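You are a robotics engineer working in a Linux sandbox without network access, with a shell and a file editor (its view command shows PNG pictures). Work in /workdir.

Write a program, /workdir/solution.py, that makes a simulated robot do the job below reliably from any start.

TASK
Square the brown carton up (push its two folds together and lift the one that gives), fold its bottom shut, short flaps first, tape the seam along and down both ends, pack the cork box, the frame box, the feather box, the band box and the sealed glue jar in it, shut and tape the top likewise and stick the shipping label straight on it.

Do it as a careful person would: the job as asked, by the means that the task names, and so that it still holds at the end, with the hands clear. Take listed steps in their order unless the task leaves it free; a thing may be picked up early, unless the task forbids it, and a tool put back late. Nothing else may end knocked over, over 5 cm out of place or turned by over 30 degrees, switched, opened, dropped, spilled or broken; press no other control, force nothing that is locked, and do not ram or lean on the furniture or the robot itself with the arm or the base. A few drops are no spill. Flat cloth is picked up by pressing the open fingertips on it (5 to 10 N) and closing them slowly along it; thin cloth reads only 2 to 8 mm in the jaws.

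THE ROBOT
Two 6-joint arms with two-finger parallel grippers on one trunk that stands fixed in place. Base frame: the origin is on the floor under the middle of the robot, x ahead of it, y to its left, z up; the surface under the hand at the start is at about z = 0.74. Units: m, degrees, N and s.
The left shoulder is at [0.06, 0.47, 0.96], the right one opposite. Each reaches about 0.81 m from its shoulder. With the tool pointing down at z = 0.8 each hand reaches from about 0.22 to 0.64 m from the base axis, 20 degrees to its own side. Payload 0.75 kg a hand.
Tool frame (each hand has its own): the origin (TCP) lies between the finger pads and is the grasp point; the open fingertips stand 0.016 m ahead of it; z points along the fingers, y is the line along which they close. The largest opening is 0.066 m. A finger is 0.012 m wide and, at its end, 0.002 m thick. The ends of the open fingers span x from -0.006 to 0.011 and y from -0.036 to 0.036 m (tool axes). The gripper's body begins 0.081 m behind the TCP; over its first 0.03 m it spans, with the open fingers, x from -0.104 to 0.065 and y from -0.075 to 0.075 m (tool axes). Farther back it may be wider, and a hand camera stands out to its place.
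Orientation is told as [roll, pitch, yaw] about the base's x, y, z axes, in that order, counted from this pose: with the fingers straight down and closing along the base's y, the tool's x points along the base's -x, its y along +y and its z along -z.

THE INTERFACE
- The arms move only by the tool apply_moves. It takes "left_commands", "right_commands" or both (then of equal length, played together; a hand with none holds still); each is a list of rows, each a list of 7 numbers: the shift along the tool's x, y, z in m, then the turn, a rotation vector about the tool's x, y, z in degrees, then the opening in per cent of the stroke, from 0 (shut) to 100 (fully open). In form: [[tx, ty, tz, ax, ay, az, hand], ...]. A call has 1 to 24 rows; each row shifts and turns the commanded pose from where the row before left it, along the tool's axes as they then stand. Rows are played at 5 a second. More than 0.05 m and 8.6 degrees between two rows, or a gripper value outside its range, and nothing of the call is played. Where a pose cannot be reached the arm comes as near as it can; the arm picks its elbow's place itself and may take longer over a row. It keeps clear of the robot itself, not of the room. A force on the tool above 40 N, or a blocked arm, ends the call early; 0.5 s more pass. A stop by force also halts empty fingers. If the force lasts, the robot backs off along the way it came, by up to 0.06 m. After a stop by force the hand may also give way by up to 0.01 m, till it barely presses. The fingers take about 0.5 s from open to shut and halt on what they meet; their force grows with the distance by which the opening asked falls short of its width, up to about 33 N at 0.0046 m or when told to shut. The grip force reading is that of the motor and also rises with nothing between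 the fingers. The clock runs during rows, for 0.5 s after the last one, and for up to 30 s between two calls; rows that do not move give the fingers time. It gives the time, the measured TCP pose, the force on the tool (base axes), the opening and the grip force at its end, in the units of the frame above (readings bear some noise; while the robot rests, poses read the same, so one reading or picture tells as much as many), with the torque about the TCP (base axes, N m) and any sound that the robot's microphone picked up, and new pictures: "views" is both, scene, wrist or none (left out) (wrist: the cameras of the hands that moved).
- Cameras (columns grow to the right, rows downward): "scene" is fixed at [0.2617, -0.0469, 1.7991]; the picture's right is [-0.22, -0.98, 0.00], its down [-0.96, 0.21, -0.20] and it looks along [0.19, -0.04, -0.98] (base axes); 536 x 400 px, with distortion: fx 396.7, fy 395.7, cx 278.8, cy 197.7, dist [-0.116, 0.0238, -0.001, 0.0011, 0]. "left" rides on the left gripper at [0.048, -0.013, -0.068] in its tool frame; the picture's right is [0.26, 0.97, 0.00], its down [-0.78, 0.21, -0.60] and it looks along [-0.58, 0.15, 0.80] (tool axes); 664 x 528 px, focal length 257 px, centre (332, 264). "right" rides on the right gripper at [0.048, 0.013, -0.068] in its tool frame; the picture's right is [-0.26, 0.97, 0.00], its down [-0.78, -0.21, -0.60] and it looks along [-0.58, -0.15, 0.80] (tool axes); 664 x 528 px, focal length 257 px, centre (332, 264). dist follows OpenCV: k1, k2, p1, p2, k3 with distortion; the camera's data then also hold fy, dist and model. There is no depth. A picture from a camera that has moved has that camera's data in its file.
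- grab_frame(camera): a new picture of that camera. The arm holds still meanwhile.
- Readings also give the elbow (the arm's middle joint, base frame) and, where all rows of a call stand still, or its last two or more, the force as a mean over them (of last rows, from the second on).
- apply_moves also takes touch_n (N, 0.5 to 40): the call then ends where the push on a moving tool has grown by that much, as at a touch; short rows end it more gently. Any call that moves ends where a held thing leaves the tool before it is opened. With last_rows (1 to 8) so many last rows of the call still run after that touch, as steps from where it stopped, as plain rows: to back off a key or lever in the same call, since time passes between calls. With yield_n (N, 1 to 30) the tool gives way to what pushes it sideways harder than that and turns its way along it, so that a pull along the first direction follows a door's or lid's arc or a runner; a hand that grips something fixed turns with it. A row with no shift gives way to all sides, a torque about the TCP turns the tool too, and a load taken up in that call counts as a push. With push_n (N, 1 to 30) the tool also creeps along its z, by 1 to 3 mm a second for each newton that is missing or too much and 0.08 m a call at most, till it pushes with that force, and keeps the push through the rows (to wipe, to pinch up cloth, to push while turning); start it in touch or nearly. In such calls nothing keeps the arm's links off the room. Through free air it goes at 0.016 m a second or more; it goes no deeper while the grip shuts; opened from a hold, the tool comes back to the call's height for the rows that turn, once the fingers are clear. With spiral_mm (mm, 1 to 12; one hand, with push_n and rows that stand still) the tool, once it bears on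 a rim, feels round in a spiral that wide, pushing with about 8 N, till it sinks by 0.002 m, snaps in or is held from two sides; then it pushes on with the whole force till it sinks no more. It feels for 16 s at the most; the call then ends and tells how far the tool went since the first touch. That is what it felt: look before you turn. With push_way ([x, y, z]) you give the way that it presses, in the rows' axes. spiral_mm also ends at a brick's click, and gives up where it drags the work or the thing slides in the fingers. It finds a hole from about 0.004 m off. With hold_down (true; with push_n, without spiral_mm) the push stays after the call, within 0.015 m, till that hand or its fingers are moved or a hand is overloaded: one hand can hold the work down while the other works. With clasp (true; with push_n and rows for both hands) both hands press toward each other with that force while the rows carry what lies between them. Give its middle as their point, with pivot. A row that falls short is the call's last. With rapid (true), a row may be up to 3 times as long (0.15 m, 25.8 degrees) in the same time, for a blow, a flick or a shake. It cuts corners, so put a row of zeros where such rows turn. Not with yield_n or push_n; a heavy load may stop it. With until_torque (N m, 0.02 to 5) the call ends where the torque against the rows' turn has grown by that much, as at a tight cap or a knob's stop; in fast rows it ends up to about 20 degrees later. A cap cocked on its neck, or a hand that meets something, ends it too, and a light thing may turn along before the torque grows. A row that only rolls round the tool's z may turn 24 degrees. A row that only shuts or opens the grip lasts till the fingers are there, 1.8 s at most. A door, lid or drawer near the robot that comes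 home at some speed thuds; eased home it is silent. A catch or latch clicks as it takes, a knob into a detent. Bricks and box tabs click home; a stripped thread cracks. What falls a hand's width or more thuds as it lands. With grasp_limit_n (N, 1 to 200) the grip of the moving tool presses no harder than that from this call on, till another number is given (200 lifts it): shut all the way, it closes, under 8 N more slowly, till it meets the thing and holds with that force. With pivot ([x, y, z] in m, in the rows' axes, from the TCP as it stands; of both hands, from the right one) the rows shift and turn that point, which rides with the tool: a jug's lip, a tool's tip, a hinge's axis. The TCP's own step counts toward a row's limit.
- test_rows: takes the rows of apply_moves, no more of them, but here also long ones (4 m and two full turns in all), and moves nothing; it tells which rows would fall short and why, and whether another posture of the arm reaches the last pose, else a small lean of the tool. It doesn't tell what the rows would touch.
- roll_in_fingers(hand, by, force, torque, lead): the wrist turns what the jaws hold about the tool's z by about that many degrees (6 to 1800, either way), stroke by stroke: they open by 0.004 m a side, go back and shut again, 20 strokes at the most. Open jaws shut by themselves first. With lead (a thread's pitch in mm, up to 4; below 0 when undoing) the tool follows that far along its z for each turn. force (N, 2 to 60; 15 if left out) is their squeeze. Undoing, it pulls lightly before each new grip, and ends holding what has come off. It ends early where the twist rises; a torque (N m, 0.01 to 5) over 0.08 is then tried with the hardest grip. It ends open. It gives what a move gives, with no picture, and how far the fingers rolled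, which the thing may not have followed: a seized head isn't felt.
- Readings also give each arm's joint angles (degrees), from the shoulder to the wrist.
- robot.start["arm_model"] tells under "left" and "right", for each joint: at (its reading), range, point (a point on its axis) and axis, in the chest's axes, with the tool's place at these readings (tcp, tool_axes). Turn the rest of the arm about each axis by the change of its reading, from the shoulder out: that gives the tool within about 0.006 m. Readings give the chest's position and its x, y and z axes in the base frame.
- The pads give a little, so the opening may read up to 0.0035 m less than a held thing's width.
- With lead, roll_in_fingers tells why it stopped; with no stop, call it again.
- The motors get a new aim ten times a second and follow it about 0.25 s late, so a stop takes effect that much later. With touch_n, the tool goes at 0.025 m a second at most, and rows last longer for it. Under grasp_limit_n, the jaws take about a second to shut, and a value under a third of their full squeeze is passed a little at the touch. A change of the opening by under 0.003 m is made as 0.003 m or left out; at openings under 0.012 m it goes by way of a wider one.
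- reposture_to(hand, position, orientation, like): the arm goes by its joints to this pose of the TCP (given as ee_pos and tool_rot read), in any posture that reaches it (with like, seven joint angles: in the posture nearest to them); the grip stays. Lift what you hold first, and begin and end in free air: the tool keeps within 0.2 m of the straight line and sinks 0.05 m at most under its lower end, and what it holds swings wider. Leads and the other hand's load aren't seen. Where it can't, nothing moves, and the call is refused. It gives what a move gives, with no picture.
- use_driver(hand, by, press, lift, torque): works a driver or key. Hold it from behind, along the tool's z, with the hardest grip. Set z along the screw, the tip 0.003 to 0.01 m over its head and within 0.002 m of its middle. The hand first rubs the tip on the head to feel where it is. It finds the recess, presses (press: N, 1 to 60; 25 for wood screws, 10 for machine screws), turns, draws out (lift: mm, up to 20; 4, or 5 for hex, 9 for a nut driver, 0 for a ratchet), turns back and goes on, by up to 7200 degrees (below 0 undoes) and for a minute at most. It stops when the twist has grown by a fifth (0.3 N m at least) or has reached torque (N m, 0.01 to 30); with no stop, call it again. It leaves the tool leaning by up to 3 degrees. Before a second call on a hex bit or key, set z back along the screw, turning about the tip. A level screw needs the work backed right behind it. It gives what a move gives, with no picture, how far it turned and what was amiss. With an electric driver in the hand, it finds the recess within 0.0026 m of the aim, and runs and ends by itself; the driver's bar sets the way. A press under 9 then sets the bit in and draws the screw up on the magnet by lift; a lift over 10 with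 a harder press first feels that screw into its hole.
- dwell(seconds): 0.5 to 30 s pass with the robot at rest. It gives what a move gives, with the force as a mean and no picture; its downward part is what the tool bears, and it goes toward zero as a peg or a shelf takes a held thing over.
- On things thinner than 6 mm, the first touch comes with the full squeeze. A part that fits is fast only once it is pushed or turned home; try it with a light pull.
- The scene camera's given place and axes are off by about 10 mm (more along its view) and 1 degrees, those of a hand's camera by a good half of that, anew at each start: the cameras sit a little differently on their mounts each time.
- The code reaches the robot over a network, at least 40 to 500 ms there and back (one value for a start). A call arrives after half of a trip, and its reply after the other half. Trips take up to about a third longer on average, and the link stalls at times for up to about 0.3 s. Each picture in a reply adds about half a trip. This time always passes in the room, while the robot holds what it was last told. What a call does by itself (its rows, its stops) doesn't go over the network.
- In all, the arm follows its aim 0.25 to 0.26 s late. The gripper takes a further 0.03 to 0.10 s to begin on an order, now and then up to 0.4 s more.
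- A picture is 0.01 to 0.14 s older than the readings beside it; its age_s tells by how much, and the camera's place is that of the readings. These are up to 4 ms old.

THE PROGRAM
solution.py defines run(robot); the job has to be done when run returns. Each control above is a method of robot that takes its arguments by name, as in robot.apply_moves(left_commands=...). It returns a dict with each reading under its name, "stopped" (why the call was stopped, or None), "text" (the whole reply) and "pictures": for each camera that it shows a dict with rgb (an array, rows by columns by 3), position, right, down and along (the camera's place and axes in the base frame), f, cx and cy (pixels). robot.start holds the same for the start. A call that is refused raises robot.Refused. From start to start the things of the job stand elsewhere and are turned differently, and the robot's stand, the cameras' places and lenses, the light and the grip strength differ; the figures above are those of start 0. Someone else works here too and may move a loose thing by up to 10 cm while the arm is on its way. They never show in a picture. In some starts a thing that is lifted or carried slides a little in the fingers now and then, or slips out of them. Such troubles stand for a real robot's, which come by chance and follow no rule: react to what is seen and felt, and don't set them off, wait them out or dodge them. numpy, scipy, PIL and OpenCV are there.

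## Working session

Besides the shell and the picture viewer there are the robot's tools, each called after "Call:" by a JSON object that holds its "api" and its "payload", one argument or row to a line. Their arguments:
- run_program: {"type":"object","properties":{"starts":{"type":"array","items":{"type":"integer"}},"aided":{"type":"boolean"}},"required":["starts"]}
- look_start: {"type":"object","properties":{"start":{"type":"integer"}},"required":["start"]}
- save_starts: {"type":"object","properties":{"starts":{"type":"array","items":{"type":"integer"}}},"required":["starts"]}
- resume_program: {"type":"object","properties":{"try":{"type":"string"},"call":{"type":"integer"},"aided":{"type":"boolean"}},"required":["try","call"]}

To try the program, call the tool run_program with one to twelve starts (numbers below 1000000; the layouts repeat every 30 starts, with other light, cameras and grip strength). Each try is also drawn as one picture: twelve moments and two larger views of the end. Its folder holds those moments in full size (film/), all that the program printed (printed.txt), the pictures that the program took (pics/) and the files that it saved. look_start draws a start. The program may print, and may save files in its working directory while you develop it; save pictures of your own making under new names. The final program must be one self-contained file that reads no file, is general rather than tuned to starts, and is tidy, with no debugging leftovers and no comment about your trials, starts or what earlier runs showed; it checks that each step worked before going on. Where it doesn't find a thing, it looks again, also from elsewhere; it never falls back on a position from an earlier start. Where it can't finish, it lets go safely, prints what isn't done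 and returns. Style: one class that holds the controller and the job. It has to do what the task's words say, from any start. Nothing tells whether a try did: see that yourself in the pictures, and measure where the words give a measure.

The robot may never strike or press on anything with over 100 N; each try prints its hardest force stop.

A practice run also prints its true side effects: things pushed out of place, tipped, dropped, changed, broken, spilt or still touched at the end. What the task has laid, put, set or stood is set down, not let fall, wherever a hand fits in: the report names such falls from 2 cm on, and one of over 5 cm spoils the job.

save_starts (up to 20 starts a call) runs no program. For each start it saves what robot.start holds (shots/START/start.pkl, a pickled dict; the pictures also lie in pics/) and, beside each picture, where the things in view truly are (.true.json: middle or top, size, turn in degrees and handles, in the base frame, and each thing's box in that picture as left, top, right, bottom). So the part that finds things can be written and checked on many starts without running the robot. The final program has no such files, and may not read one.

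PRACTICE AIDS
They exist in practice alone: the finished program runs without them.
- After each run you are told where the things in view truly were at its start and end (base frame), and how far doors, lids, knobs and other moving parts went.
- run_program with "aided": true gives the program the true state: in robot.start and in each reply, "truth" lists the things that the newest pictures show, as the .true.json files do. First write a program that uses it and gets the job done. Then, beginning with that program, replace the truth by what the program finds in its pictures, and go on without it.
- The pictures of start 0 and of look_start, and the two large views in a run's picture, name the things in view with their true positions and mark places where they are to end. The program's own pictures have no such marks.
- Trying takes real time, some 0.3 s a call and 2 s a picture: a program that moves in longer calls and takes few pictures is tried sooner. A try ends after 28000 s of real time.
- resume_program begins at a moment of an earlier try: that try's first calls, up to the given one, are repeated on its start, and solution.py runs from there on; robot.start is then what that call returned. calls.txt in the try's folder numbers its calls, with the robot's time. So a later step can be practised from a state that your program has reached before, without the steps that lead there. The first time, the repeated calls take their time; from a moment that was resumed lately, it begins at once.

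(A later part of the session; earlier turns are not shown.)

View /workdir/tmp/a.png

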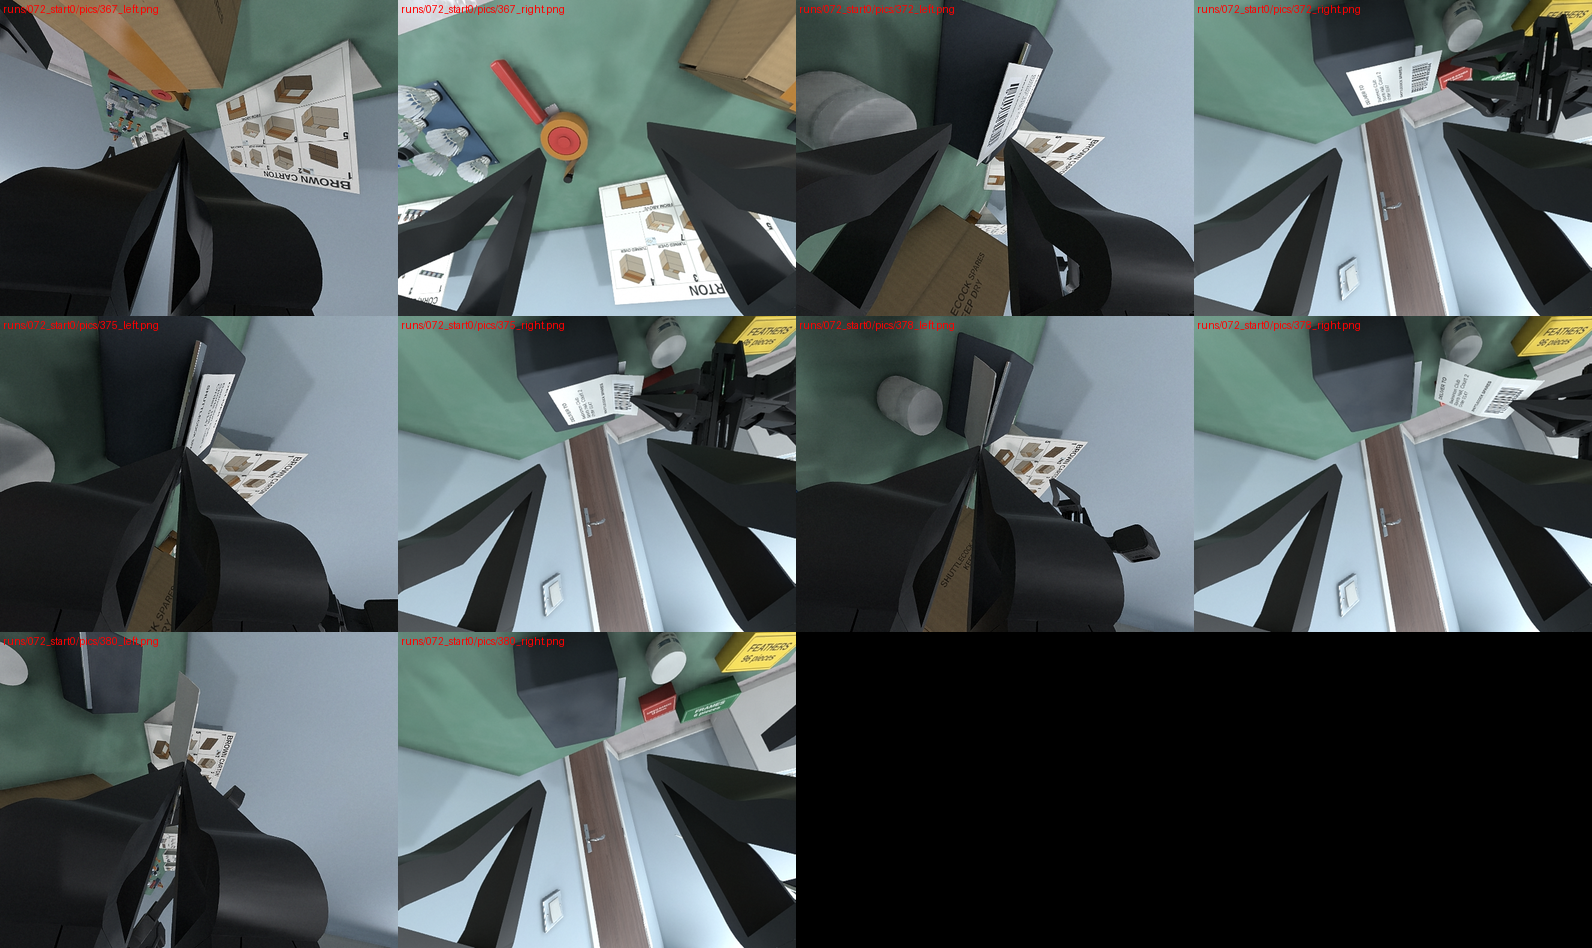

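```bash
cd /workdir; cat tools/lib.py
```

```text
import json, pickle, re
import numpy as np
from scipy.spatial.transform import Rotation as Rot
from PIL import Image
np.set_printoptions(precision=4, suppress=True, linewidth=220)
R0=np.diag([-1.,1,-1])
RT=np.array([[0,0,1.],[0,1,0],[-1,0,0]])
Z=np.array([0,0,1.]); X=np.array([1.,0,0]); Y=np.array([0,1.,0])
L,R_='left','right'
def rpy(*r): return Rot.from_euler('xyz',np.ravel(r),degrees=True).as_matrix()@R0
def to_rpy(R): return Rot.from_matrix(R@R0).as_euler('xyz',degrees=True)
def unit(v):
    v=np.asarray(v,float); return v/np.linalg.norm(v)
def rot(axis,deg):
    a=unit(axis); t=np.radians(deg); K=np.array([[0,-a[2],a[1]],[a[2],0,-a[0]],[-a[1],a[0],0]])
    return np.eye(3)+np.sin(t)*K+(1-np.cos(t))*K@K
def rvec(R): return np.degrees(Rot.from_matrix(R).as_rotvec())
def hd(deg): return np.array([np.cos(np.radians(deg)),np.sin(np.radians(deg)),0])
def frame(z,y):
    z=unit(z); y=unit(y-z*(y@z)); return np.column_stack([np.cross(y,z),y,z])
def V(*a): return np.array(a,float)
LIM=np.array([[-175,175],[-104,70],[2,178],[-175,175],[-105,126],[-175,175]],float)
UP,FO,TO,OFF=0.30585,0.3,0.1997,11.228
def shoulder(h): return V(0.06,0.47 if h==L else -0.47,0.96)
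def fk(h,q,full=False):
    s=-1 if h==L else 1
    A=rot(Z,s*q[0]); e=shoulder(h)+A@rot(Y,q[1]+OFF)@Z*UP
    B=A@rot(Y,q[1]+q[2]-90); w=e+B@X*FO
    R=B@rot(X,s*q[3])@rot(Y,q[4])@rot(X,s*q[5])@RT
    p=w+R[:,2]*TO
    return (p,R,e,w) if full else (p,R)
def ik_all(h,p,R):
    s=-1 if h==L else 1
    d=p-R[:,2]*TO-shoulder(h); r=np.hypot(d[0],d[1]); D=np.linalg.norm(d)
    c=(UP**2+FO**2-D*D)/(2*UP*FO)
    if abs(c)>=1: return []
    psi=np.degrees(np.arctan2(d[1],d[0]))
    a=np.degrees(np.arctan2(r,d[2])-np.arccos((UP**2+D*D-FO**2)/(2*UP*D)))
    q2=a-OFF; q3=180-np.degrees(np.arccos(c))+OFF
    M=(rot(Z,psi)@rot(Y,q2+q3-90)).T@R@RT.T
    out=[]
    for k in (1,-1):
        q5=k*np.degrees(np.arccos(np.clip(M[0,0],-1,1)))
        q4=np.degrees(np.arctan2(k*M[1,0],-k*M[2,0])); q6=np.degrees(np.arctan2(k*M[0,1],k*M[0,2]))
        out.append(V(s*psi,q2,q3,s*q4,q5,s*q6))
    return out
def margin(q): return min((q-LIM[:,0]).min(),(LIM[:,1]-q).min())
def ik(h,p,R,near):
    c=[]
    for q in ik_all(h,p,R):
        for i in (3,5): q[i]+=360*np.round((near[i]-q[i])/360)
        c.append(q)
    return min(c,key=lambda q:np.abs(q-near).sum()) if c else None
def line(a,b,v=0.04,w=8,n=None):
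    rv=rvec(a[1].T@b[1]); an=np.linalg.norm(rv)
    n=n or max(1,int(np.ceil(max(np.linalg.norm(b[0]-a[0])/v,an/w))))
    return [(a[0]+(b[0]-a[0])*i/n,a[1]@Rot.from_rotvec(np.radians(rv)*i/n).as_matrix()) for i in range(1,n+1)]
OFFS={0:{L:V(0.03,-0.12,0.11,0.8,-1.84,-3.85),R_:V(-0.79,-0.02,-0.75,1.28,0.96,-1.07)},
 7:{L:V(0.16,-0.16,0.06,-0.17,1.08,1.14),R_:V(0.13,-0.47,0.1,-0.7,1.33,1.65)},
 10:{L:V(0.78,0.33,0.07,-2.01,-1.52,-1.77),R_:V(0.34,0.52,-0.07,-1.44,-0.54,1.57)}}
DB=V(0.15,1.0,0.42,0.2,0.3,0.25)
def sag(h,q):
    p,R,e,w=fk(h,q,True); r=np.hypot(*((w+p)/2-shoulder(h))[:2])
    return V(-0.2,-0.1+2.7*(r-.4),0.25,0.55,0.1,-0.2)
def dband(h,q,m=0):
    p,R,e,w=fk(h,q,True); r=np.hypot(*((w+p)/2-shoulder(h))[:2])
    return V(.1,.9+1.8*(r-.4)+.05*m,.35,.3,.35,.15)
DRY=False; KJ=V(3.3,4.6,6,1.1,3,.35)
class B:
    def __init__(s,robot,start=0,state=None):
        s.r=robot; s.last=robot.start; s.T={}; s.n=0; s.verbose=True; s.off=OFFS[start]; s.shift={0:V(.0047,-.0027,.002),7:V(-.0032,-.0012,.001),10:V(.0019,.0008,-.004)}[start]; s.log={}; s.hist=[]
        s.raw={h:s.rawpose(h) for h in (L,R_)}
        s.qc={h:s.q(h) for h in (L,R_)}; s.dir={h:np.zeros(6) for h in (L,R_)}
        s.cmd={h:s.pose(h) for h in (L,R_)}
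        s.grip={h:100. for h in (L,R_)}; s.force={h:np.zeros(3) for h in (L,R_)}; s.f0=dict(s.force); s.fat={h:V(0,0,0.016) for h in (L,R_)}; s.load={}; s.bias={h:np.zeros(6) for h in (L,R_)}
        if state: s.__dict__.update(pickle.loads(state))
        s.take(robot.start)
    def sync(s):
        for h in (L,R_):
            s.take(s.r.reposture_to(hand=h,position=list(map(float,s.raw[h][0])),orientation=list(map(float,to_rpy(s.raw[h][1]))),like=s.last[h+'_joint angles'])); s.mark()
    def save(s): pickle.dump((s.log,s.hist),open('log.pkl','wb'))
    def mark(s):
        s.n+=1; s.log[s.n]=pickle.dumps({k:v for k,v in s.__dict__.items() if k not in('r','last','log','hist')})
    def take(s,r):
        if 'time_s' in r: s.last=r
        for t in r.get('truth') or []:
            t['t']=s.last['time_s']
            for k in ('centre','top','pivot','handles'):
                if k in t: t[k]=(np.array(t[k])+s.shift).round(4).tolist()
            s.T[t['name'].replace('brown carton ','')]=t
    def rawpose(s,h): return np.array(s.last[h+'_ee_pos'],float), rpy(s.last[h+'_tool_rot'])
    def pose(s,h): return fk(h,s.q(h))
    def q(s,h): return np.delete(np.array(s.last[h+'_joint angles'],float),2)+s.off[h]
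    def F(s,h): return np.array(s.last[h+'_ft_force'])
    def play(s,paths,tag='',**kw):
        n=max(len(p) for p in paths.values()); views=kw.pop('views',None)
        worst=(0,); fo={}; steps=[]; prev=dict(s.raw); qc=dict(s.qc); dr=dict(s.dir); gr=dict(s.grip)
        for k in range(n):
            st={}
            for h,P in paths.items():
                t=P[min(k,len(P)-1)]; q=ik(h,t[0],t[1],qc[h])
                if q is None or margin(q)<1.5: raise RuntimeError(f'unreachable {tag} {h} row {k} {t[0]} {q}')
                qp=qc[h]; qc[h]=q
                if len(t)>2: gr[h]=t[2]
                F=t[3] if len(t)>3 else s.f0[h]+(s.force[h]-s.f0[h])*(k+1)/n; W=np.r_[F,np.cross(t[1]@s.fat[h],F)]; fo[h]=F
                if h in s.load: m,at=s.load[h]; W=W+np.r_[m*Z,np.cross(t[1]@at,m*Z)]
                dq=jac(h,q).T@W/KJ if W.any() else 0*KJ; dr[h]=np.clip(dr[h]+(q-qp+dq-s.__dict__.setdefault('dq',{}).get(h,0))/0.15,-1,1); s.dq[h]=dq
                st[h]=fk(h,q-s.off[h]+dband(h,q,3*(h in s.load))*dr[h]-sag(h,q)+dq+s.bias[h])
            if DRY:
                A,C=spheres(L,qc[L],gr[L]),np.vstack([spheres(R_,qc[R_],gr[R_])]+([gun_spheres(s,*fk(R_,qc[R_]))] if R_ in s.load else [])); w=[(round((np.linalg.norm(A[:,None,:3]-C[None,:,:3],axis=2)-A[:,None,3]-C[None,:,3]).min()-0.012,3),'hands')]
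                w+=[clear(h,qc[h],gr[h],things(s))+(h,) for h in paths]; worst=min([worst]+w)
            m=max(len(line(prev[h],st[h],0.049,8.5)) for h in st)
            for j in range(m):
                steps.append({h:(line(prev[h],st[h],n=m)[j],paths[h][min(k,len(paths[h])-1)][:2],qc[h],dr[h],gr[h]) for h in st})
            prev.update(st)
        if worst[0]<0: print('ERR clearance',s.n+1,worst)
        i=0; s.f0.update(fo); s.force.update(fo)
        while i<len(steps):
            args={h+'_commands':[] for h in paths}
            for st in steps[i:i+24]:
                for h,(t,c,q,d,g) in st.items():
                    p0,Ra=s.raw[h]; args[h+'_commands'].append([*map(float,Ra.T@(t[0]-p0)),*map(float,rvec(Ra.T@t[1])),float(g)])
                    s.raw[h],s.cmd[h],s.qc[h],s.dir[h],s.grip[h]=t,c,q,d,g
            if views and i+24>=len(steps): args['views']=views
            s.take(s.r.apply_moves(**args,**kw)); s.mark()
            s.hist.append((s.n,tag,{k:v for k,v in s.last.items() if k!='pictures'},dict(s.cmd)))
            x=[l for l in s.last['text'].split('\n') if not l.startswith(('time_s','left_','right_','chest','left joints allow','right joints allow'))]
            if x: print('NOTE',s.n,[l[:250] for l in x])
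            if 'out of reach' in s.last['text']: raise RuntimeError('short')
            if 'held thing' in (s.last['stopped'] or ''):
                i+=int(re.search(r'row (\d+)',s.last['text']).group(1))-1; s.raw.update({h:s.rawpose(h) for h in s.raw}); s.n-=1; s.mark(); continue
            if s.last['stopped']: break
            i+=24
        for h in paths: s.show(h,tag)
        if s.last['stopped']: raise RuntimeError('STOP '+s.last['stopped'])
        return s.last
    def show(s,h,tag=''):
        if not s.verbose: return
        pm,Rm=s.pose(h); p,R=s.cmd[h]; f=lambda v,n=0:','.join(f'{x:.{n}f}' for x in v)
        print(f"#{s.n} {tag} {h[0]} p {f(pm*1e3)} e {f((pm-p)*1e3)} r {f(rvec(Rm@R.T),1)} F {f(s.F(h))} g {s.last[h+'_grip_width']*1e3:.1f} q {f(s.q(h))}")
    def go(s,h,p=None,R=None,g=None,v=0.03,w=7,tag='',n=None,**kw):
        if g is not None: s.grip[h]=g
        t=(s.cmd[h][0] if p is None else np.array(p,float), s.cmd[h][1] if R is None else R)
        return s.play({h:ease(s.cmd[h],line(s.cmd[h],t,v,w,n))},tag,**kw)
    def by(s,h,d,**kw): return s.go(h,s.cmd[h][0]+np.array(d,float),**kw)
    def jpath(s,h,p,R,flip=None):
        q0=s.qc[h]
        c=[q for q in ik_all(h,np.array(p,float),R) if margin(q)>1.5 and (flip is None or (q[4]<0)==flip)]
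        if not c: raise RuntimeError(f'no ik {h} {p} {ik_all(h,np.array(p,float),R)}')
        q1=min(c,key=lambda q:np.abs(q-q0).sum())
        for n in range(1,200):
            P=[fk(h,q0+(q1-q0)*i/n) for i in range(n+1)]
            if np.abs(q1-q0).max()/n<12 and all(np.linalg.norm(a[0]-b[0])<0.04 and np.linalg.norm(rvec(a[1].T@b[1]))<8 for a,b in zip(P,P[1:])): return ease(P[0],P[1:])
    def jgo(s,h,p,R,g=None,flip=False,tag='',**kw):
        if g is not None: s.grip[h]=g
        if flip is not None and (s.qc[h][4]<0)!=flip:
            q=ik_all(h,p,R)[int(flip)]; s.raw[h]=pr,Rr=fk(h,q-s.off[h]); s.qc[h]=q; s.cmd[h]=(p,R)
            s.take(s.r.reposture_to(hand=h,position=list(map(float,pr)),orientation=list(map(float,to_rpy(Rr))),like=list(map(float,np.insert(q-s.off[h],2,0))))); s.mark()
        return s.play({h:s.jpath(h,p,R,flip)},tag,**kw)
    def hold(s,h,g=None,n=3,**kw):
        if g is not None: s.grip[h]=g
        return s.play({h:[s.cmd[h]]*n},**kw)
    def pic(s,cam):
        r=s.r.grab_frame(camera=cam); s.take(r); s.mark()
        return r
    def joints(s):
        T={k:t for k,t in s.T.items() if t['t']==s.last['time_s']}
        f=lambda v:','.join('%.0f'%(x*1e3) for x in v)
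        print('   J',' '.join(''.join(w[0] for w in k.split())+'=%.0f'%t['now'] for k,t in sorted(T.items()) if abs(t.get('now',0))>0.6), *[f"{k[:5]} {f(t.get('centre',t.get('top')))} y{t['yaw']:.0f} t{t.get('tilt','')}" for k,t in T.items() if k in(globals().get('WATCH') or ('inside',))])
def ease(a,P):
    """split the last step so that the hand slows down"""
    a=P[-2] if len(P)>1 else a; b=P[-1]
    if np.linalg.norm(b[0]-a[0])<0.008 and np.linalg.norm(rvec(a[1].T@b[1]))<2: return P
    m=line(a,b,n=20); return P[:-1]+[m[11],m[17],b]
def run(robot):
    b=B(robot,globals().get('START',0),globals().get('STATE'))
    try: main(b)
    except Exception as e:
        import traceback; print('ERR',repr(e)[:300],[f.lineno for f in traceback.extract_tb(e.__traceback__)])
    b.save(); print(' '*2500)
MP={L:V(0.0479,-0.0124,-0.0686),R_:V(0.0477,0.012,-0.0676)}
def _m(r,d,a):
    U,_,Vt=np.linalg.svd(np.column_stack([r,d,a])); return U@Vt
MR={L:_m([0.256,0.967,0],[-0.776,0.206,-0.597],[-0.577,0.153,0.802]),R_:_m([-0.256,0.967,0],[-0.776,-0.206,-0.597],[-0.577,-0.153,0.802])}
def view_pose(h,cam,tg,q0,pix=(0,-0.35),zmin=0.83):
    """best reachable tool pose with camera at cam and target at normalized pixel pix"""
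    best=None; a=unit(V(*tg)-V(*cam)); r=unit(MR[h]@V(pix[0],pix[1],1))
    Rb=Rot.align_vectors([a],[r])[0].as_matrix()
    for k in range(0,360,15):
        R=rot(a,k)@Rb; p=V(*cam)-R@MP[h]
        pts=[p+R@V(*v) for v in [(0,.036,.016),(0,-.036,.016),(-.115,0,-.09),(.065,0,-.07),(0,.075,-.08),(0,-.075,-.08),(0,0,-.23)]]
        if min(x[2] for x in pts)<zmin: continue
        for q in ik_all(h,p,R):
            if margin(q)>6 and abs(q[4])>15:
                c=np.abs(q-q0).sum()
                if best is None or c<best[0]: best=(c,p,R)
    return best and best[1:]
def tip(p,R,y=0.0,x=0.004): return V(*p)-R@V(x,y,0.016),R
def down(d,deg): return unit(d)*np.cos(np.radians(deg))-Z*np.sin(np.radians(deg))
def chain(a,way,v=0.01,w=4):
    P=[]
    for t in way: P+=line(a,t,v,w); a=t
    return P
def flat(b):
    t=b.T['inside']; u=hd(t['yaw']); c=V(*t['top'])+0.045*np.cross(Z,u); c[2]=0.74+b.shift[2]
    return c,u,np.cross(Z,u)
def look(b,n=1): 
    v=b.verbose; b.verbose=False; b.play({h:[b.cmd[h]]*n for h in b.cmd},views='both'); b.verbose=v; print('look',b.n); b.joints()
def jac(h,q):
    p,R=fk(h,q); J=np.zeros((6,6))
    for j in range(6):
        p1,R1=fk(h,q+0.01*np.eye(6)[j]); J[:,j]=np.r_[p1-p,np.radians(rvec(R1@R.T))]/np.radians(0.01)
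    return J
GC=V(-0.1405,0.0495,0); GH=V(-0.2295,0.0315,0)
def gun_true(b,near):
    """true pose (roller centre, axes a b c) of the gun from the truth, nearest to the axes 'near'"""
    t=b.T['red tape gun']; c=V(*t['centre']); d=unit(V(*t['handles'][0])-c)
    R1=Rot.align_vectors([d],[near@unit(GH-GC)])[0].as_matrix()@near
    def cost(k):
        G=rot(d,k)@R1
        return (np.degrees(np.arccos(G[2,2]))-t['tilt'])**2+0.002*k*k
    G=rot(d,min(np.arange(-60,60,.5),key=cost))@R1
    return c-G@GC,G
def gun_axes(t,lam):
    a=-Z*np.cos(np.radians(lam))-t*np.sin(np.radians(lam)); c=np.cross(Z,t)
    return np.column_stack([a,np.cross(c,a),c])
def gtool(b,P,G): return V(*P)+G@b.gp,G@b.gR
def gshow(b,tag=''):
    p,R=b.pose(R_); G=R@b.gR.T; P=p-G@b.gp; Gc=b.cmd[R_][1]@b.gR.T; Pc=b.cmd[R_][0]-Gc@b.gp
    Pt,Gt=gun_true(b,G); f=lambda v:','.join('%.0f'%x for x in v)
    print(b.n,tag,'cmd',f(Pc*1e3),'meas-cmd',f((P-Pc)*1e3),'true-meas',f((Pt-P)*1e3),'slip',f(rvec(G.T@Gt)),'dq',f(b.q(R_)-b.qc[R_]),'F',f(b.F(R_)),'M',b.last['right_moment'],'g %.1f'%(b.last['right_grip_width']*1e3),'' if b.T['red tape gun']['t']==b.last['time_s'] else 'OLD')
def gun_pick(b,a0=-0.186,el=50,dz=-0.009):
    t=b.T['red tape gun']; G=rot(Z,t['yaw']); P=V(*t['centre'])-G@GC
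    b.gp=V(a0,0.033,dz); b.gR=frame(down(X,el),-Y); b.gun0=(P,G)
    p,R=gtool(b,P,G)
    b.jgo(R_,p+0.09*Z,R,g=70,flip=None); b.go(R_,p+0.02*Z,v=0.015); trim(b,R_); b.go(R_,p,v=0.005); b.hold(R_,0,4)
    b.load[R_]=(3,b.gR.T@(V(-0.12,0.05,0)-b.gp)); b.by(R_,0.05*Z,v=0.01); b.by(R_,0.2*Z,views='scene'); gshow(b); b.fat[R_]=b.gR.T@-b.gp
def gun_put(b):
    p,R=gtool(b,*b.gun0); b.jgo(R_,p+0.2*Z,R,flip=None); b.go(R_,p+0.02*Z); trim(b,R_); b.go(R_,p,v=0.005); del b.load[R_]; b.hold(R_,n=2); b.hold(R_,70,2); b.by(R_,0.1*Z); b.fat[R_]=V(0,0,0.016); b.bias[R_]*=0; del b.gp
def reach(h,p,R,near=None,m=6):
    c=[q for q in ik_all(h,p,R) if margin(q)>m and q[2]>30 and q[4]>8]
    return c[0] if c else None
def grasp_R(h,p,yaw,q0):
    best=None
    for t in range(-45,46,5):
        for k in (0,180):
            R=rot(hd(yaw+90),t)@rpy(0,0,yaw+k); q=reach(h,p,R); q2=reach(h,p+0.08*Z,R)
            if q is None or q2 is None: continue
            c=abs(t)+0.05*abs(q[5])+0.5*max(0,70-q[2])
            if best is None or c<best[0]: best=(c,R)
    return best[1]
def move_good(b,h,name,to,dyaw=0):
    p0=None
    for i in range(3):
        t=b.T[name]; p=V(*t['centre']); p[2]=0.74+b.shift[2]+0.021
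        if p0 is not None and np.linalg.norm(p-p0)<0.003: break
        R=grasp_R(h,p,t['yaw'],b.q(h)); b.jgo(h,p+0.06*Z,R,g=100,views='wrist'); p0=p
    b.go(h,p,v=0.015); b.hold(h,0,2,grasp_limit_n=12); b.by(h,0.08*Z)
    b.go(h,V(*to,p[2]+0.08),rot(Z,dyaw)@R); b.by(h,-0.08*Z,v=0.015); b.hold(h,100,2,grasp_limit_n=200); b.by(h,0.08*Z)
def tippos(b,h,y=0,x=0.004):
    p,R=b.pose(h); return p+R@V(x,y,0.016)
def hand_spheres(g):
    o=0.033*g/100; S=[]
    for s in (1,-1):
        for d,r,xs in ((.012,.004,(.0,.009)),(.025,.007,(-.001,.011)),(.04,.01,(-.003,.015)),(.06,.013,(-.008,.02)),(.08,.013,(-.006,.01))):
            S+=[(x,s*(o+r),.016-d,r) for x in xs]
    S+=[(x,y,-.092,.016) for y in np.linspace(-.062,.062,7) for x in (-.01,.01)]
    S+=[(.055,0,-.082,.022),(-.05,0,-.13,.018)]+[(x,y,z,.02) for x,z in((-.1,-.115),(-.08,-.128),(-.105,-.135)) for y in (-.008,.008)]
    S+=[(-.008,0,z,.036) for z in (-.125,-.16,-.2)]
    return np.array(S)
def spheres(h,q,g):
    p,R,e,w=fk(h,q,True); S=hand_spheres(g)
    return np.vstack([np.c_[p+S[:,:3]@R.T,S[:,3]],np.c_[np.linspace(w,e,8),np.full(8,.04)]])
def sdist(S,box):
    c,R,half=box; d=np.abs((S[:,:3]-c)@R)-half
    return (np.linalg.norm(np.maximum(d,0),axis=1)+np.minimum(d.max(1),0)-S[:,3]).min()
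GOODS=['cork box','frame box','feather box','band box','sealed glue jar']
def things(b,skip=()):
    O={k:(V(*t['centre']),rot(Z,t['yaw']),V(*t['size'])/2) for k,t in b.T.items() if k in GOODS+['label feeder','shipping label','red tape gun'] and k not in skip and not (k=='red tape gun' and hasattr(b,'gp'))}
    O['base']=(V(0,0,0.8),np.eye(3),V(.187,.6,.035)); O['leaflet']=(V(.82,-.25,.87),np.eye(3),V(.1,.2,.14))
    return O
def clear(h,q,g,O,zt=0.742):
    S=spheres(h,q,g); d={k:sdist(S,o) for k,o in O.items()}; d['table']=(S[20:,2]-S[20:,3]).min()-zt
    k=min(d,key=d.get); return round(d[k],3),k
def chk(b,h,p,R,g,O=None):
    O=O or things(b)
    return [(q.round(),clear(h,q,g,O)) for q in ik_all(h,p,R) if margin(q)>2]
def ang(b):
    k=max([k for k in('left wall','right wall','back wall') if k in b.T],key=lambda k:b.T[k]['t']); a=b.T[k]['now']
    return 180-a if k=='back wall' else a

def carton(b):
    """box centre and axes (u length, n to the top, w front->back) from the truth"""
    t0=max(t['t'] for k,t in b.T.items() if 'flap' in k); a=np.radians(ang(b)); d=V(np.cos(a),0,np.sin(a)); o=V(np.sin(a),0,-np.cos(a))
    W={'front':-.075*d-.00175*Z,'back':.075*d+.00175*Z,'left':-.105*X-.00175*o,'right':.105*X+.00175*o}; A=[];P=[]
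    for k,t in b.T.items():
        if t['t']!=t0: continue
        w=k.split()
        if k=='brown carton': A.append(W['front']); P.append(t['centre'])
        elif w[-1]=='wall': A.append(W[w[0]]); P.append(t['centre'])
        elif w[-1]=='flap': A.append(W[w[0]]+Y*(.0505 if w[0] in('front','back') else .047)*(1 if w[1]=='top' else -1)); P.append(t['pivot'])
    A=np.array(A);P=np.array(P); R=Rot.align_vectors(P-P.mean(0),A-A.mean(0))[0].as_matrix()
    return P.mean(0)-R@A.mean(0),R[:,0],R[:,1],R[:,2]
def cshow(b,tag=''):
    C,u,n,w=carton(b); f=lambda v:','.join('%.0f'%x for x in v)
    print(b.n,tag,'C',f(C*1e3),'yaw %.0f nz %.0f'%(np.degrees(np.arctan2(u[1],u[0])),np.degrees(np.arcsin(n[2]))),'sq %.0f'%ang(b),
      ' '.join(k[0]+k.split()[1][0]+'=%.0f'%t['now'] for k,t in sorted(b.T.items(),key=lambda x:x[0].split()[1:2]) if 'flap' in k and t['t']==b.last['time_s'] and abs(t['now'])>1),'FL',f(b.F(L)),'FR',f(b.F(R_)))
def clook(b,tag='',views='both'):
    b.play({h:[b.cmd[h]] for h in b.cmd},views=views); cshow(b,f'look {tag}')
def both(b,a,c,v=0.02,w=6,**kw):
    P={L:line(b.cmd[L],a,v,w),R_:line(b.cmd[R_],c,v,w)}; n=max(map(len,P.values()))
    return b.play({L:line(b.cmd[L],a,n=n),R_:line(b.cmd[R_],c,n=n)},**kw)
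def score(b,h,path,O=None,g=50):
    """worst margin of a path (about degrees), best of the two wrist branches"""
    best=(-99,False)
    for k in (0,1):
        m=99; prev=None
        for t in path:
            Q=ik_all(h,t[0],t[1])
            if not Q: return (-99,False)
            q=Q[k]; m=min(m,margin(q),(q[2]-25)*0.7,abs(q[4])*1.5-8)
            if prev is not None and np.abs(q-prev).max()>150: m=-50
            prev=q
            if O: m=min(m,clear(h,q,g,O)[0]*1000)
        best=max(best,(m-3*k-0.01*np.abs(ik_all(h,*path[0][:2])[k]-b.qc[h]).sum(),bool(k)))
    return best
def pick(b,h,fam,O=None,g=50):
    S={k:score(b,h,P,O,g) for k,P in fam.items()}; k=max(S,key=S.get); print('pick',h,k,'%.0f'%S[k][0],S[k][1]); return k,S[k][1]
def level(b):
    C,u,n,w=carton(b); u=unit(u*V(1,1,0)); n=Z*np.sign(n[2]); return C,u,n,np.cross(u,n)
def press(b,h,F,n=5,**kw):
    b.force[h]=V(*F); return b.hold(h,n=n,**kw)
def gun_spheres(b,p,R):
    G=R@b.gR.T; P=p-G@b.gp
    S=[(0,0,c,.0125) for c in (-.015,0,.015)]+[(-.107+.03*np.cos(a),.0595+.03*np.sin(a),0,.03) for a in np.arange(0,6.2,.78)]+[(a,.0315,0,.014) for a in np.arange(-.28,-.15,.02)]
    S=np.array(S); return np.c_[P+S[:,:3]@G.T,S[:,3]]
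def gun_fix(b):
    p,R=b.pose(R_); Pt,Gt=gun_true(b,R@b.gR.T); b.gp=Gt.T@(p-Pt); b.gR=Gt.T@R
def trim(b,h):
    b.bias[h]=b.bias[h]+b.qc[h]-b.q(h); b.hold(h,n=2)

def flap_pt(C,d,half,hz,a,r,off):
    e=Z*np.cos(np.radians(a))+d*np.sin(np.radians(a)); o=Z*np.sin(np.radians(a))-d*np.cos(np.radians(a))
    return C-half*d+hz*Z+r*e+off*o
def long_flaps(b,C,t):
    c=np.cross(Z,t)
    Rl=frame(down(-t,57),c); Rr=frame(down(-c,52),-Z)
    al=lambda a,r,s,y: tip(flap_pt(C,c,.0767,.0505,a,r,.002)+s*t,Rl,y=y)
    k,f=pick(b,L,{k:[tip(C+.08*Z+x*c,frame(down(-t,57),k*c)) for x in (-.07,0)] for k in (1,-1)}); Rl=frame(down(-t,57),k*c); yl=-0.033*k
    k,fr=pick(b,R_,{k:[tip(C+.08*Z+x*c,frame(down(-c,52),k*Z)) for x in (.12,.04)] for k in (1,-1)}); Rr=frame(down(-c,52),k*Z)
    ar=lambda a,r: tip(flap_pt(C,-c,.0767,.0505,a,r,.002)-0.0*t,Rr,y=0.033*k)
    b.jgo(L,*al(0,.11,0,0),g=60,flip=f); b.jgo(R_,*ar(-25,.062),g=100,flip=fr); b.go(L,*al(0,.03,0,0),v=0.015); b.hold(L,0,2); b.go(R_,*ar(-15,.062))
    for a0 in (-10,15,40,65):
        b.play({R_:[ar(a,np.interp(a,(30,90),(0.062,.052))) for a in np.arange(a0+5,a0+26,5)]}); cshow(b,a0+25)
    press(b,R_,-10*Z-3*c); clook(b)
    b.hold(L,40,2); b.go(L,*al(0,.05,.055,0),v=.015); b.go(L,*al(-5,.062,.055,yl),g=100,v=.01)
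    for a0 in (-10,15,40,65):
        b.play({L:[al(a,np.interp(a,(40,90),(0.062,.044)),.055,yl) for a in np.arange(a0+5,a0+26,5)]}); cshow(b,a0+25)
    press(b,L,-18*Z); clook(b)
    press(b,R_,0*Z); b.by(R_,0.04*Z+0.04*c); b.by(R_,0.05*Z+0.08*c); clook(b)
def tape(b,C,t,l0=-45,l1=72):
    T=C+0.0523*Z; c=np.cross(Z,t); E=0.1085; r=0.0125
    at=lambda s,z,lam,y=0: gtool(b,T+s*t+z*Z+y*c,gun_axes(t,lam))
    def same():
        if np.linalg.norm(carton(b)[0]-C)>0.012 and not DRY: raise RuntimeError('carton moved')
    k,f=pick(b,R_,{0:[at(-.13,-.04,l0),at(-.1,0,-10),at(-.1,0,10),at(.1,0,10),at(.12,-.06,l1)]})
    b.jgo(R_,*at(-E-0.03,0.04,0,0.1),flip=f); b.go(R_,*at(-E-0.025,-0.035,l0)); trim(b,R_); clook(b,views='scene'); gshow(b)
    b.go(R_,*at(-E-r,-0.035,l0),v=0.003); gshow(b)
    for F in (4,7,10,12): press(b,R_,F*t); gshow(b,F)
    cshow(b); b.go(R_,*at(-E-r,-0.002,l0),v=0.003); gshow(b); b.force[R_]=0*t; b.go(R_,*at(-E-r,0.004,l0),n=4); gshow(b); b.go(R_,*at(-E-r,0.025,0),v=0.005); b.go(R_,*at(-0.097,0.022,6),v=0.005); b.go(R_,*at(-0.097,r,6),v=0.003); gshow(b)
    press(b,R_,-16*Z); gshow(b); b.go(R_,*at(-0.04,r,6),v=0.005); gshow(b); clook(b); same()
    press(b,L,0*Z); b.by(L,0.03*Z+0.03*t); b.by(L,-0.2*c); Rl=frame(down(rot(Z,35)@c,45),np.cross(Z,rot(Z,35)@c))
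    b.go(R_,*at(0.08,r,10),v=0.006); gshow(b); cshow(b)
    p=T-0.066*c-0.0*t; b.jgo(L,*tip(p+0.03*Z+0.1*Y,Rl),g=0); b.go(L,*tip(p+0.02*Z,Rl)); b.go(L,*tip(p,Rl),v=0.005); press(b,L,-20*Z); clook(b); same()
    b.force[R_]=-9*Z; b.go(R_,*at(0.101,r,10),v=0.003); gshow(b); press(b,R_,0*Z); b.go(R_,*at(E+r+.012,r+.005,l1),w=5); b.go(R_,*at(E+r+.008,-0.007,l1),v=0.004); trim(b,R_); b.go(R_,*at(E+r,-0.008,l1),v=0.003); gshow(b)
    for F in (4,7,10): press(b,R_,-F*t); gshow(b,F)
    for z in (-0.03,-0.058): b.go(R_,*at(E+r,z,l1),v=0.003); gshow(b); cshow(b)
    press(b,R_,-3*t)
    for l in (55,45,40,35,30):
        b.go(R_,*at(E+r,-0.058,l),w=3); gshow(b,l)
        if 'snap' in b.last['text']: break
    b.force[R_]=0*Z; b.by(R_,0.03*t); b.by(R_,0.08*Z); press(b,L,0*Z); b.by(L,0.04*Z-0.08*c); clook(b)
def clasp_pose(C,Rc,h,e,k,d=0.02,gap=0):
    u,n,w=Rc.T; s=1 if h==L else -1
    R=frame(-s*u*np.cos(np.radians(e))+n*np.sin(np.radians(e)),k*s*w)
    return tip(C+s*u*(0.1085+gap+0.005*abs(np.sin(np.radians(e))))+d*n,R)
def flip_path(C,th,Cf,thf,C1,th1,sg,e0=45,e1=40):
    ax=lambda th,r:(lambda u,n:np.column_stack([u,n,np.cross(u,n)]))(hd(th),rot(hd(th),r)@-Z)
    K=[(*C,th,0,e0),(*(C+0.03*Z),th,0,e0-5),(*(C+0.09*Z-.02*X),th-10,0,25),(*Cf,thf,0,5),(*Cf,thf,sg*180,-5),(*(C1+.08*Z),th1-5,sg*180,-20),(*(C1+.03*Z),th1,sg*180,-e1),(*C1,th1,sg*180,-e1)]; K=np.array(K); P=[K[0]]
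    for a,c in zip(K,K[1:]):
        n=int(np.ceil(max(np.linalg.norm(c[:3]-a[:3])/0.008,np.abs(c-a)[3:].max()/3.5))); P+=list(np.linspace(a,c,n+1)[1:])
    return [(p[:3],ax(p[3],p[4]),p[5]) for p in P]
```

```bash
cd /workdir; ls exp tools runs | head -220; cat tools/mk.sh tools/last.sh tools/pics.sh; cat exp/e49.py
```

```text
exp:
e1.py
e10.py
e11.py
e12.py
e13.py
e14.py
e15.py
e16.py
e17.py
e18.py
e19.py
e2.py
e20.py
e21.py
e22.py
e23.py
e24.py
e25.py
e26.py
e27.py
e28.py
e29.py
e3.py
e30.py
e31.py
e32.py
e33.py
e34.py
e35.py
e36.py
e37.py
e38.py
e39.py
e4.py
e40.py
e41.py
e42.py
e43.py
e44.py
e45.py
e46.py
e47.py
e48.py
e49.py
e5.py
e6.py
e7.py
e8.py
e9.py

runs:
002_start0
004_start0
005_start0
006_start0
006_start10
006_start7
007_start0
008_start0
009_start0
010_start0
011_start0
012_start0
013_start0
014_start0
015_start0
016_start0
017_start0
018_start0
019_start0
020_start0
021_start0
022_start0
023_start0
024_start0
025_start0
026_start0
027_start0
028_start0
029_start0
030_start0
031_start0
032_start0
033_start0
034_start0
035_start0
036_start0
037_start0
038_start0
039_start0
040_start0
041_start0
042_start0
043_start0
044_start0
045_start0
046_start0
047_start0
048_start0
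049_start0
050_start0
051_start0
052_start0
053_start0
054_start0
055_start0
056_start0
057_start0
058_start0
059_start0
059_start10
059_start7
060_start0
061_start0
062_start0
063_start0
064_start0
065_start0
066_start0
067_start0
068_start0
069_start0
070_start0
071_start0
072_start0

tools:
ba.py
base0.py
cam0.py
crop.py
dry.py
fitdb.py
hist.py
kfit.py
last.sh
lay.py
lib.py
mk.sh
mont.py
pics.sh
tau.py
#!/bin/bash
# mk.sh exp.py [run call]
cd /workdir; cat tools/lib.py $1 > solution.py
if [ -n "$2" ]; then python3 -c "
import pickle
print('STATE=',repr(pickle.load(open('runs/$2/log.pkl','rb'))[0][$3]))" >> solution.py; fi
python3 -m py_compile solution.py
python3 tools/dry.py $2 $3
#!/bin/bash
cd /workdir; d=$(ls -d runs/* | tail -1); echo $d; sed 's/ *$//' $d/printed.txt | cut -c1-${1:-220}; ls $d/pics | grep png | tr '\n' ' '
#!/bin/bash
# pics.sh cols scale [grep pattern] [sed range]
cd /workdir; d=${RUN:-$(ls -d runs/* | tail -1)}; python3 tools/mont.py tmp/a.png $1 $2 $(ls $d/pics/*.png | grep -v 000_ | grep -E "${3:-png}" | sed -n "${4:-p}")
def main(b):
    b.verbose=False
    C,u,n,w=level(b); t=b.T['shipping label']; print(t); c=V(*t['centre']); d=hd(t['yaw']+90); s=np.cross(Z,d)
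    def sh(tag): t=b.T['shipping label']; print(b.n,tag,t['centre'],t['yaw'],t.get('tilt'),t['size'],'tcp',b.pose(L)[0],'g',b.last['left_grip_width'],b.F(L),'OLD'*(t['t']!=b.last['time_s']))
    b.jgo(R_,*view_pose(R_,V(.52,-.06,.98),c,b.q(R_),zmin=.94,pix=(0,-.55)),flip=None)
    k,f=pick(b,L,{k:[tip(c-.045*d+z*Z,frame(down(d,25),k*Z)) for z in (0,.1)] for k in (1,-1)}); R=frame(down(d,25),k*Z)
    b.jgo(L,*tip(c-.075*d+.1*Z,R),g=50,flip=f); b.go(L,*tip(c-.075*d,R)); trim(b,L); look(b); b.go(L,*tip(c-.045*d,R),v=.005); sh('in'); b.hold(L,0,3); look(b); sh('shut')
    b.by(L,.01*Z-.03*d,v=.005); sh('pull'); b.by(L,.03*Z-.07*d,v=.008); look(b); sh('out'); b.by(L,.2*Z); look(b); sh('up')
```

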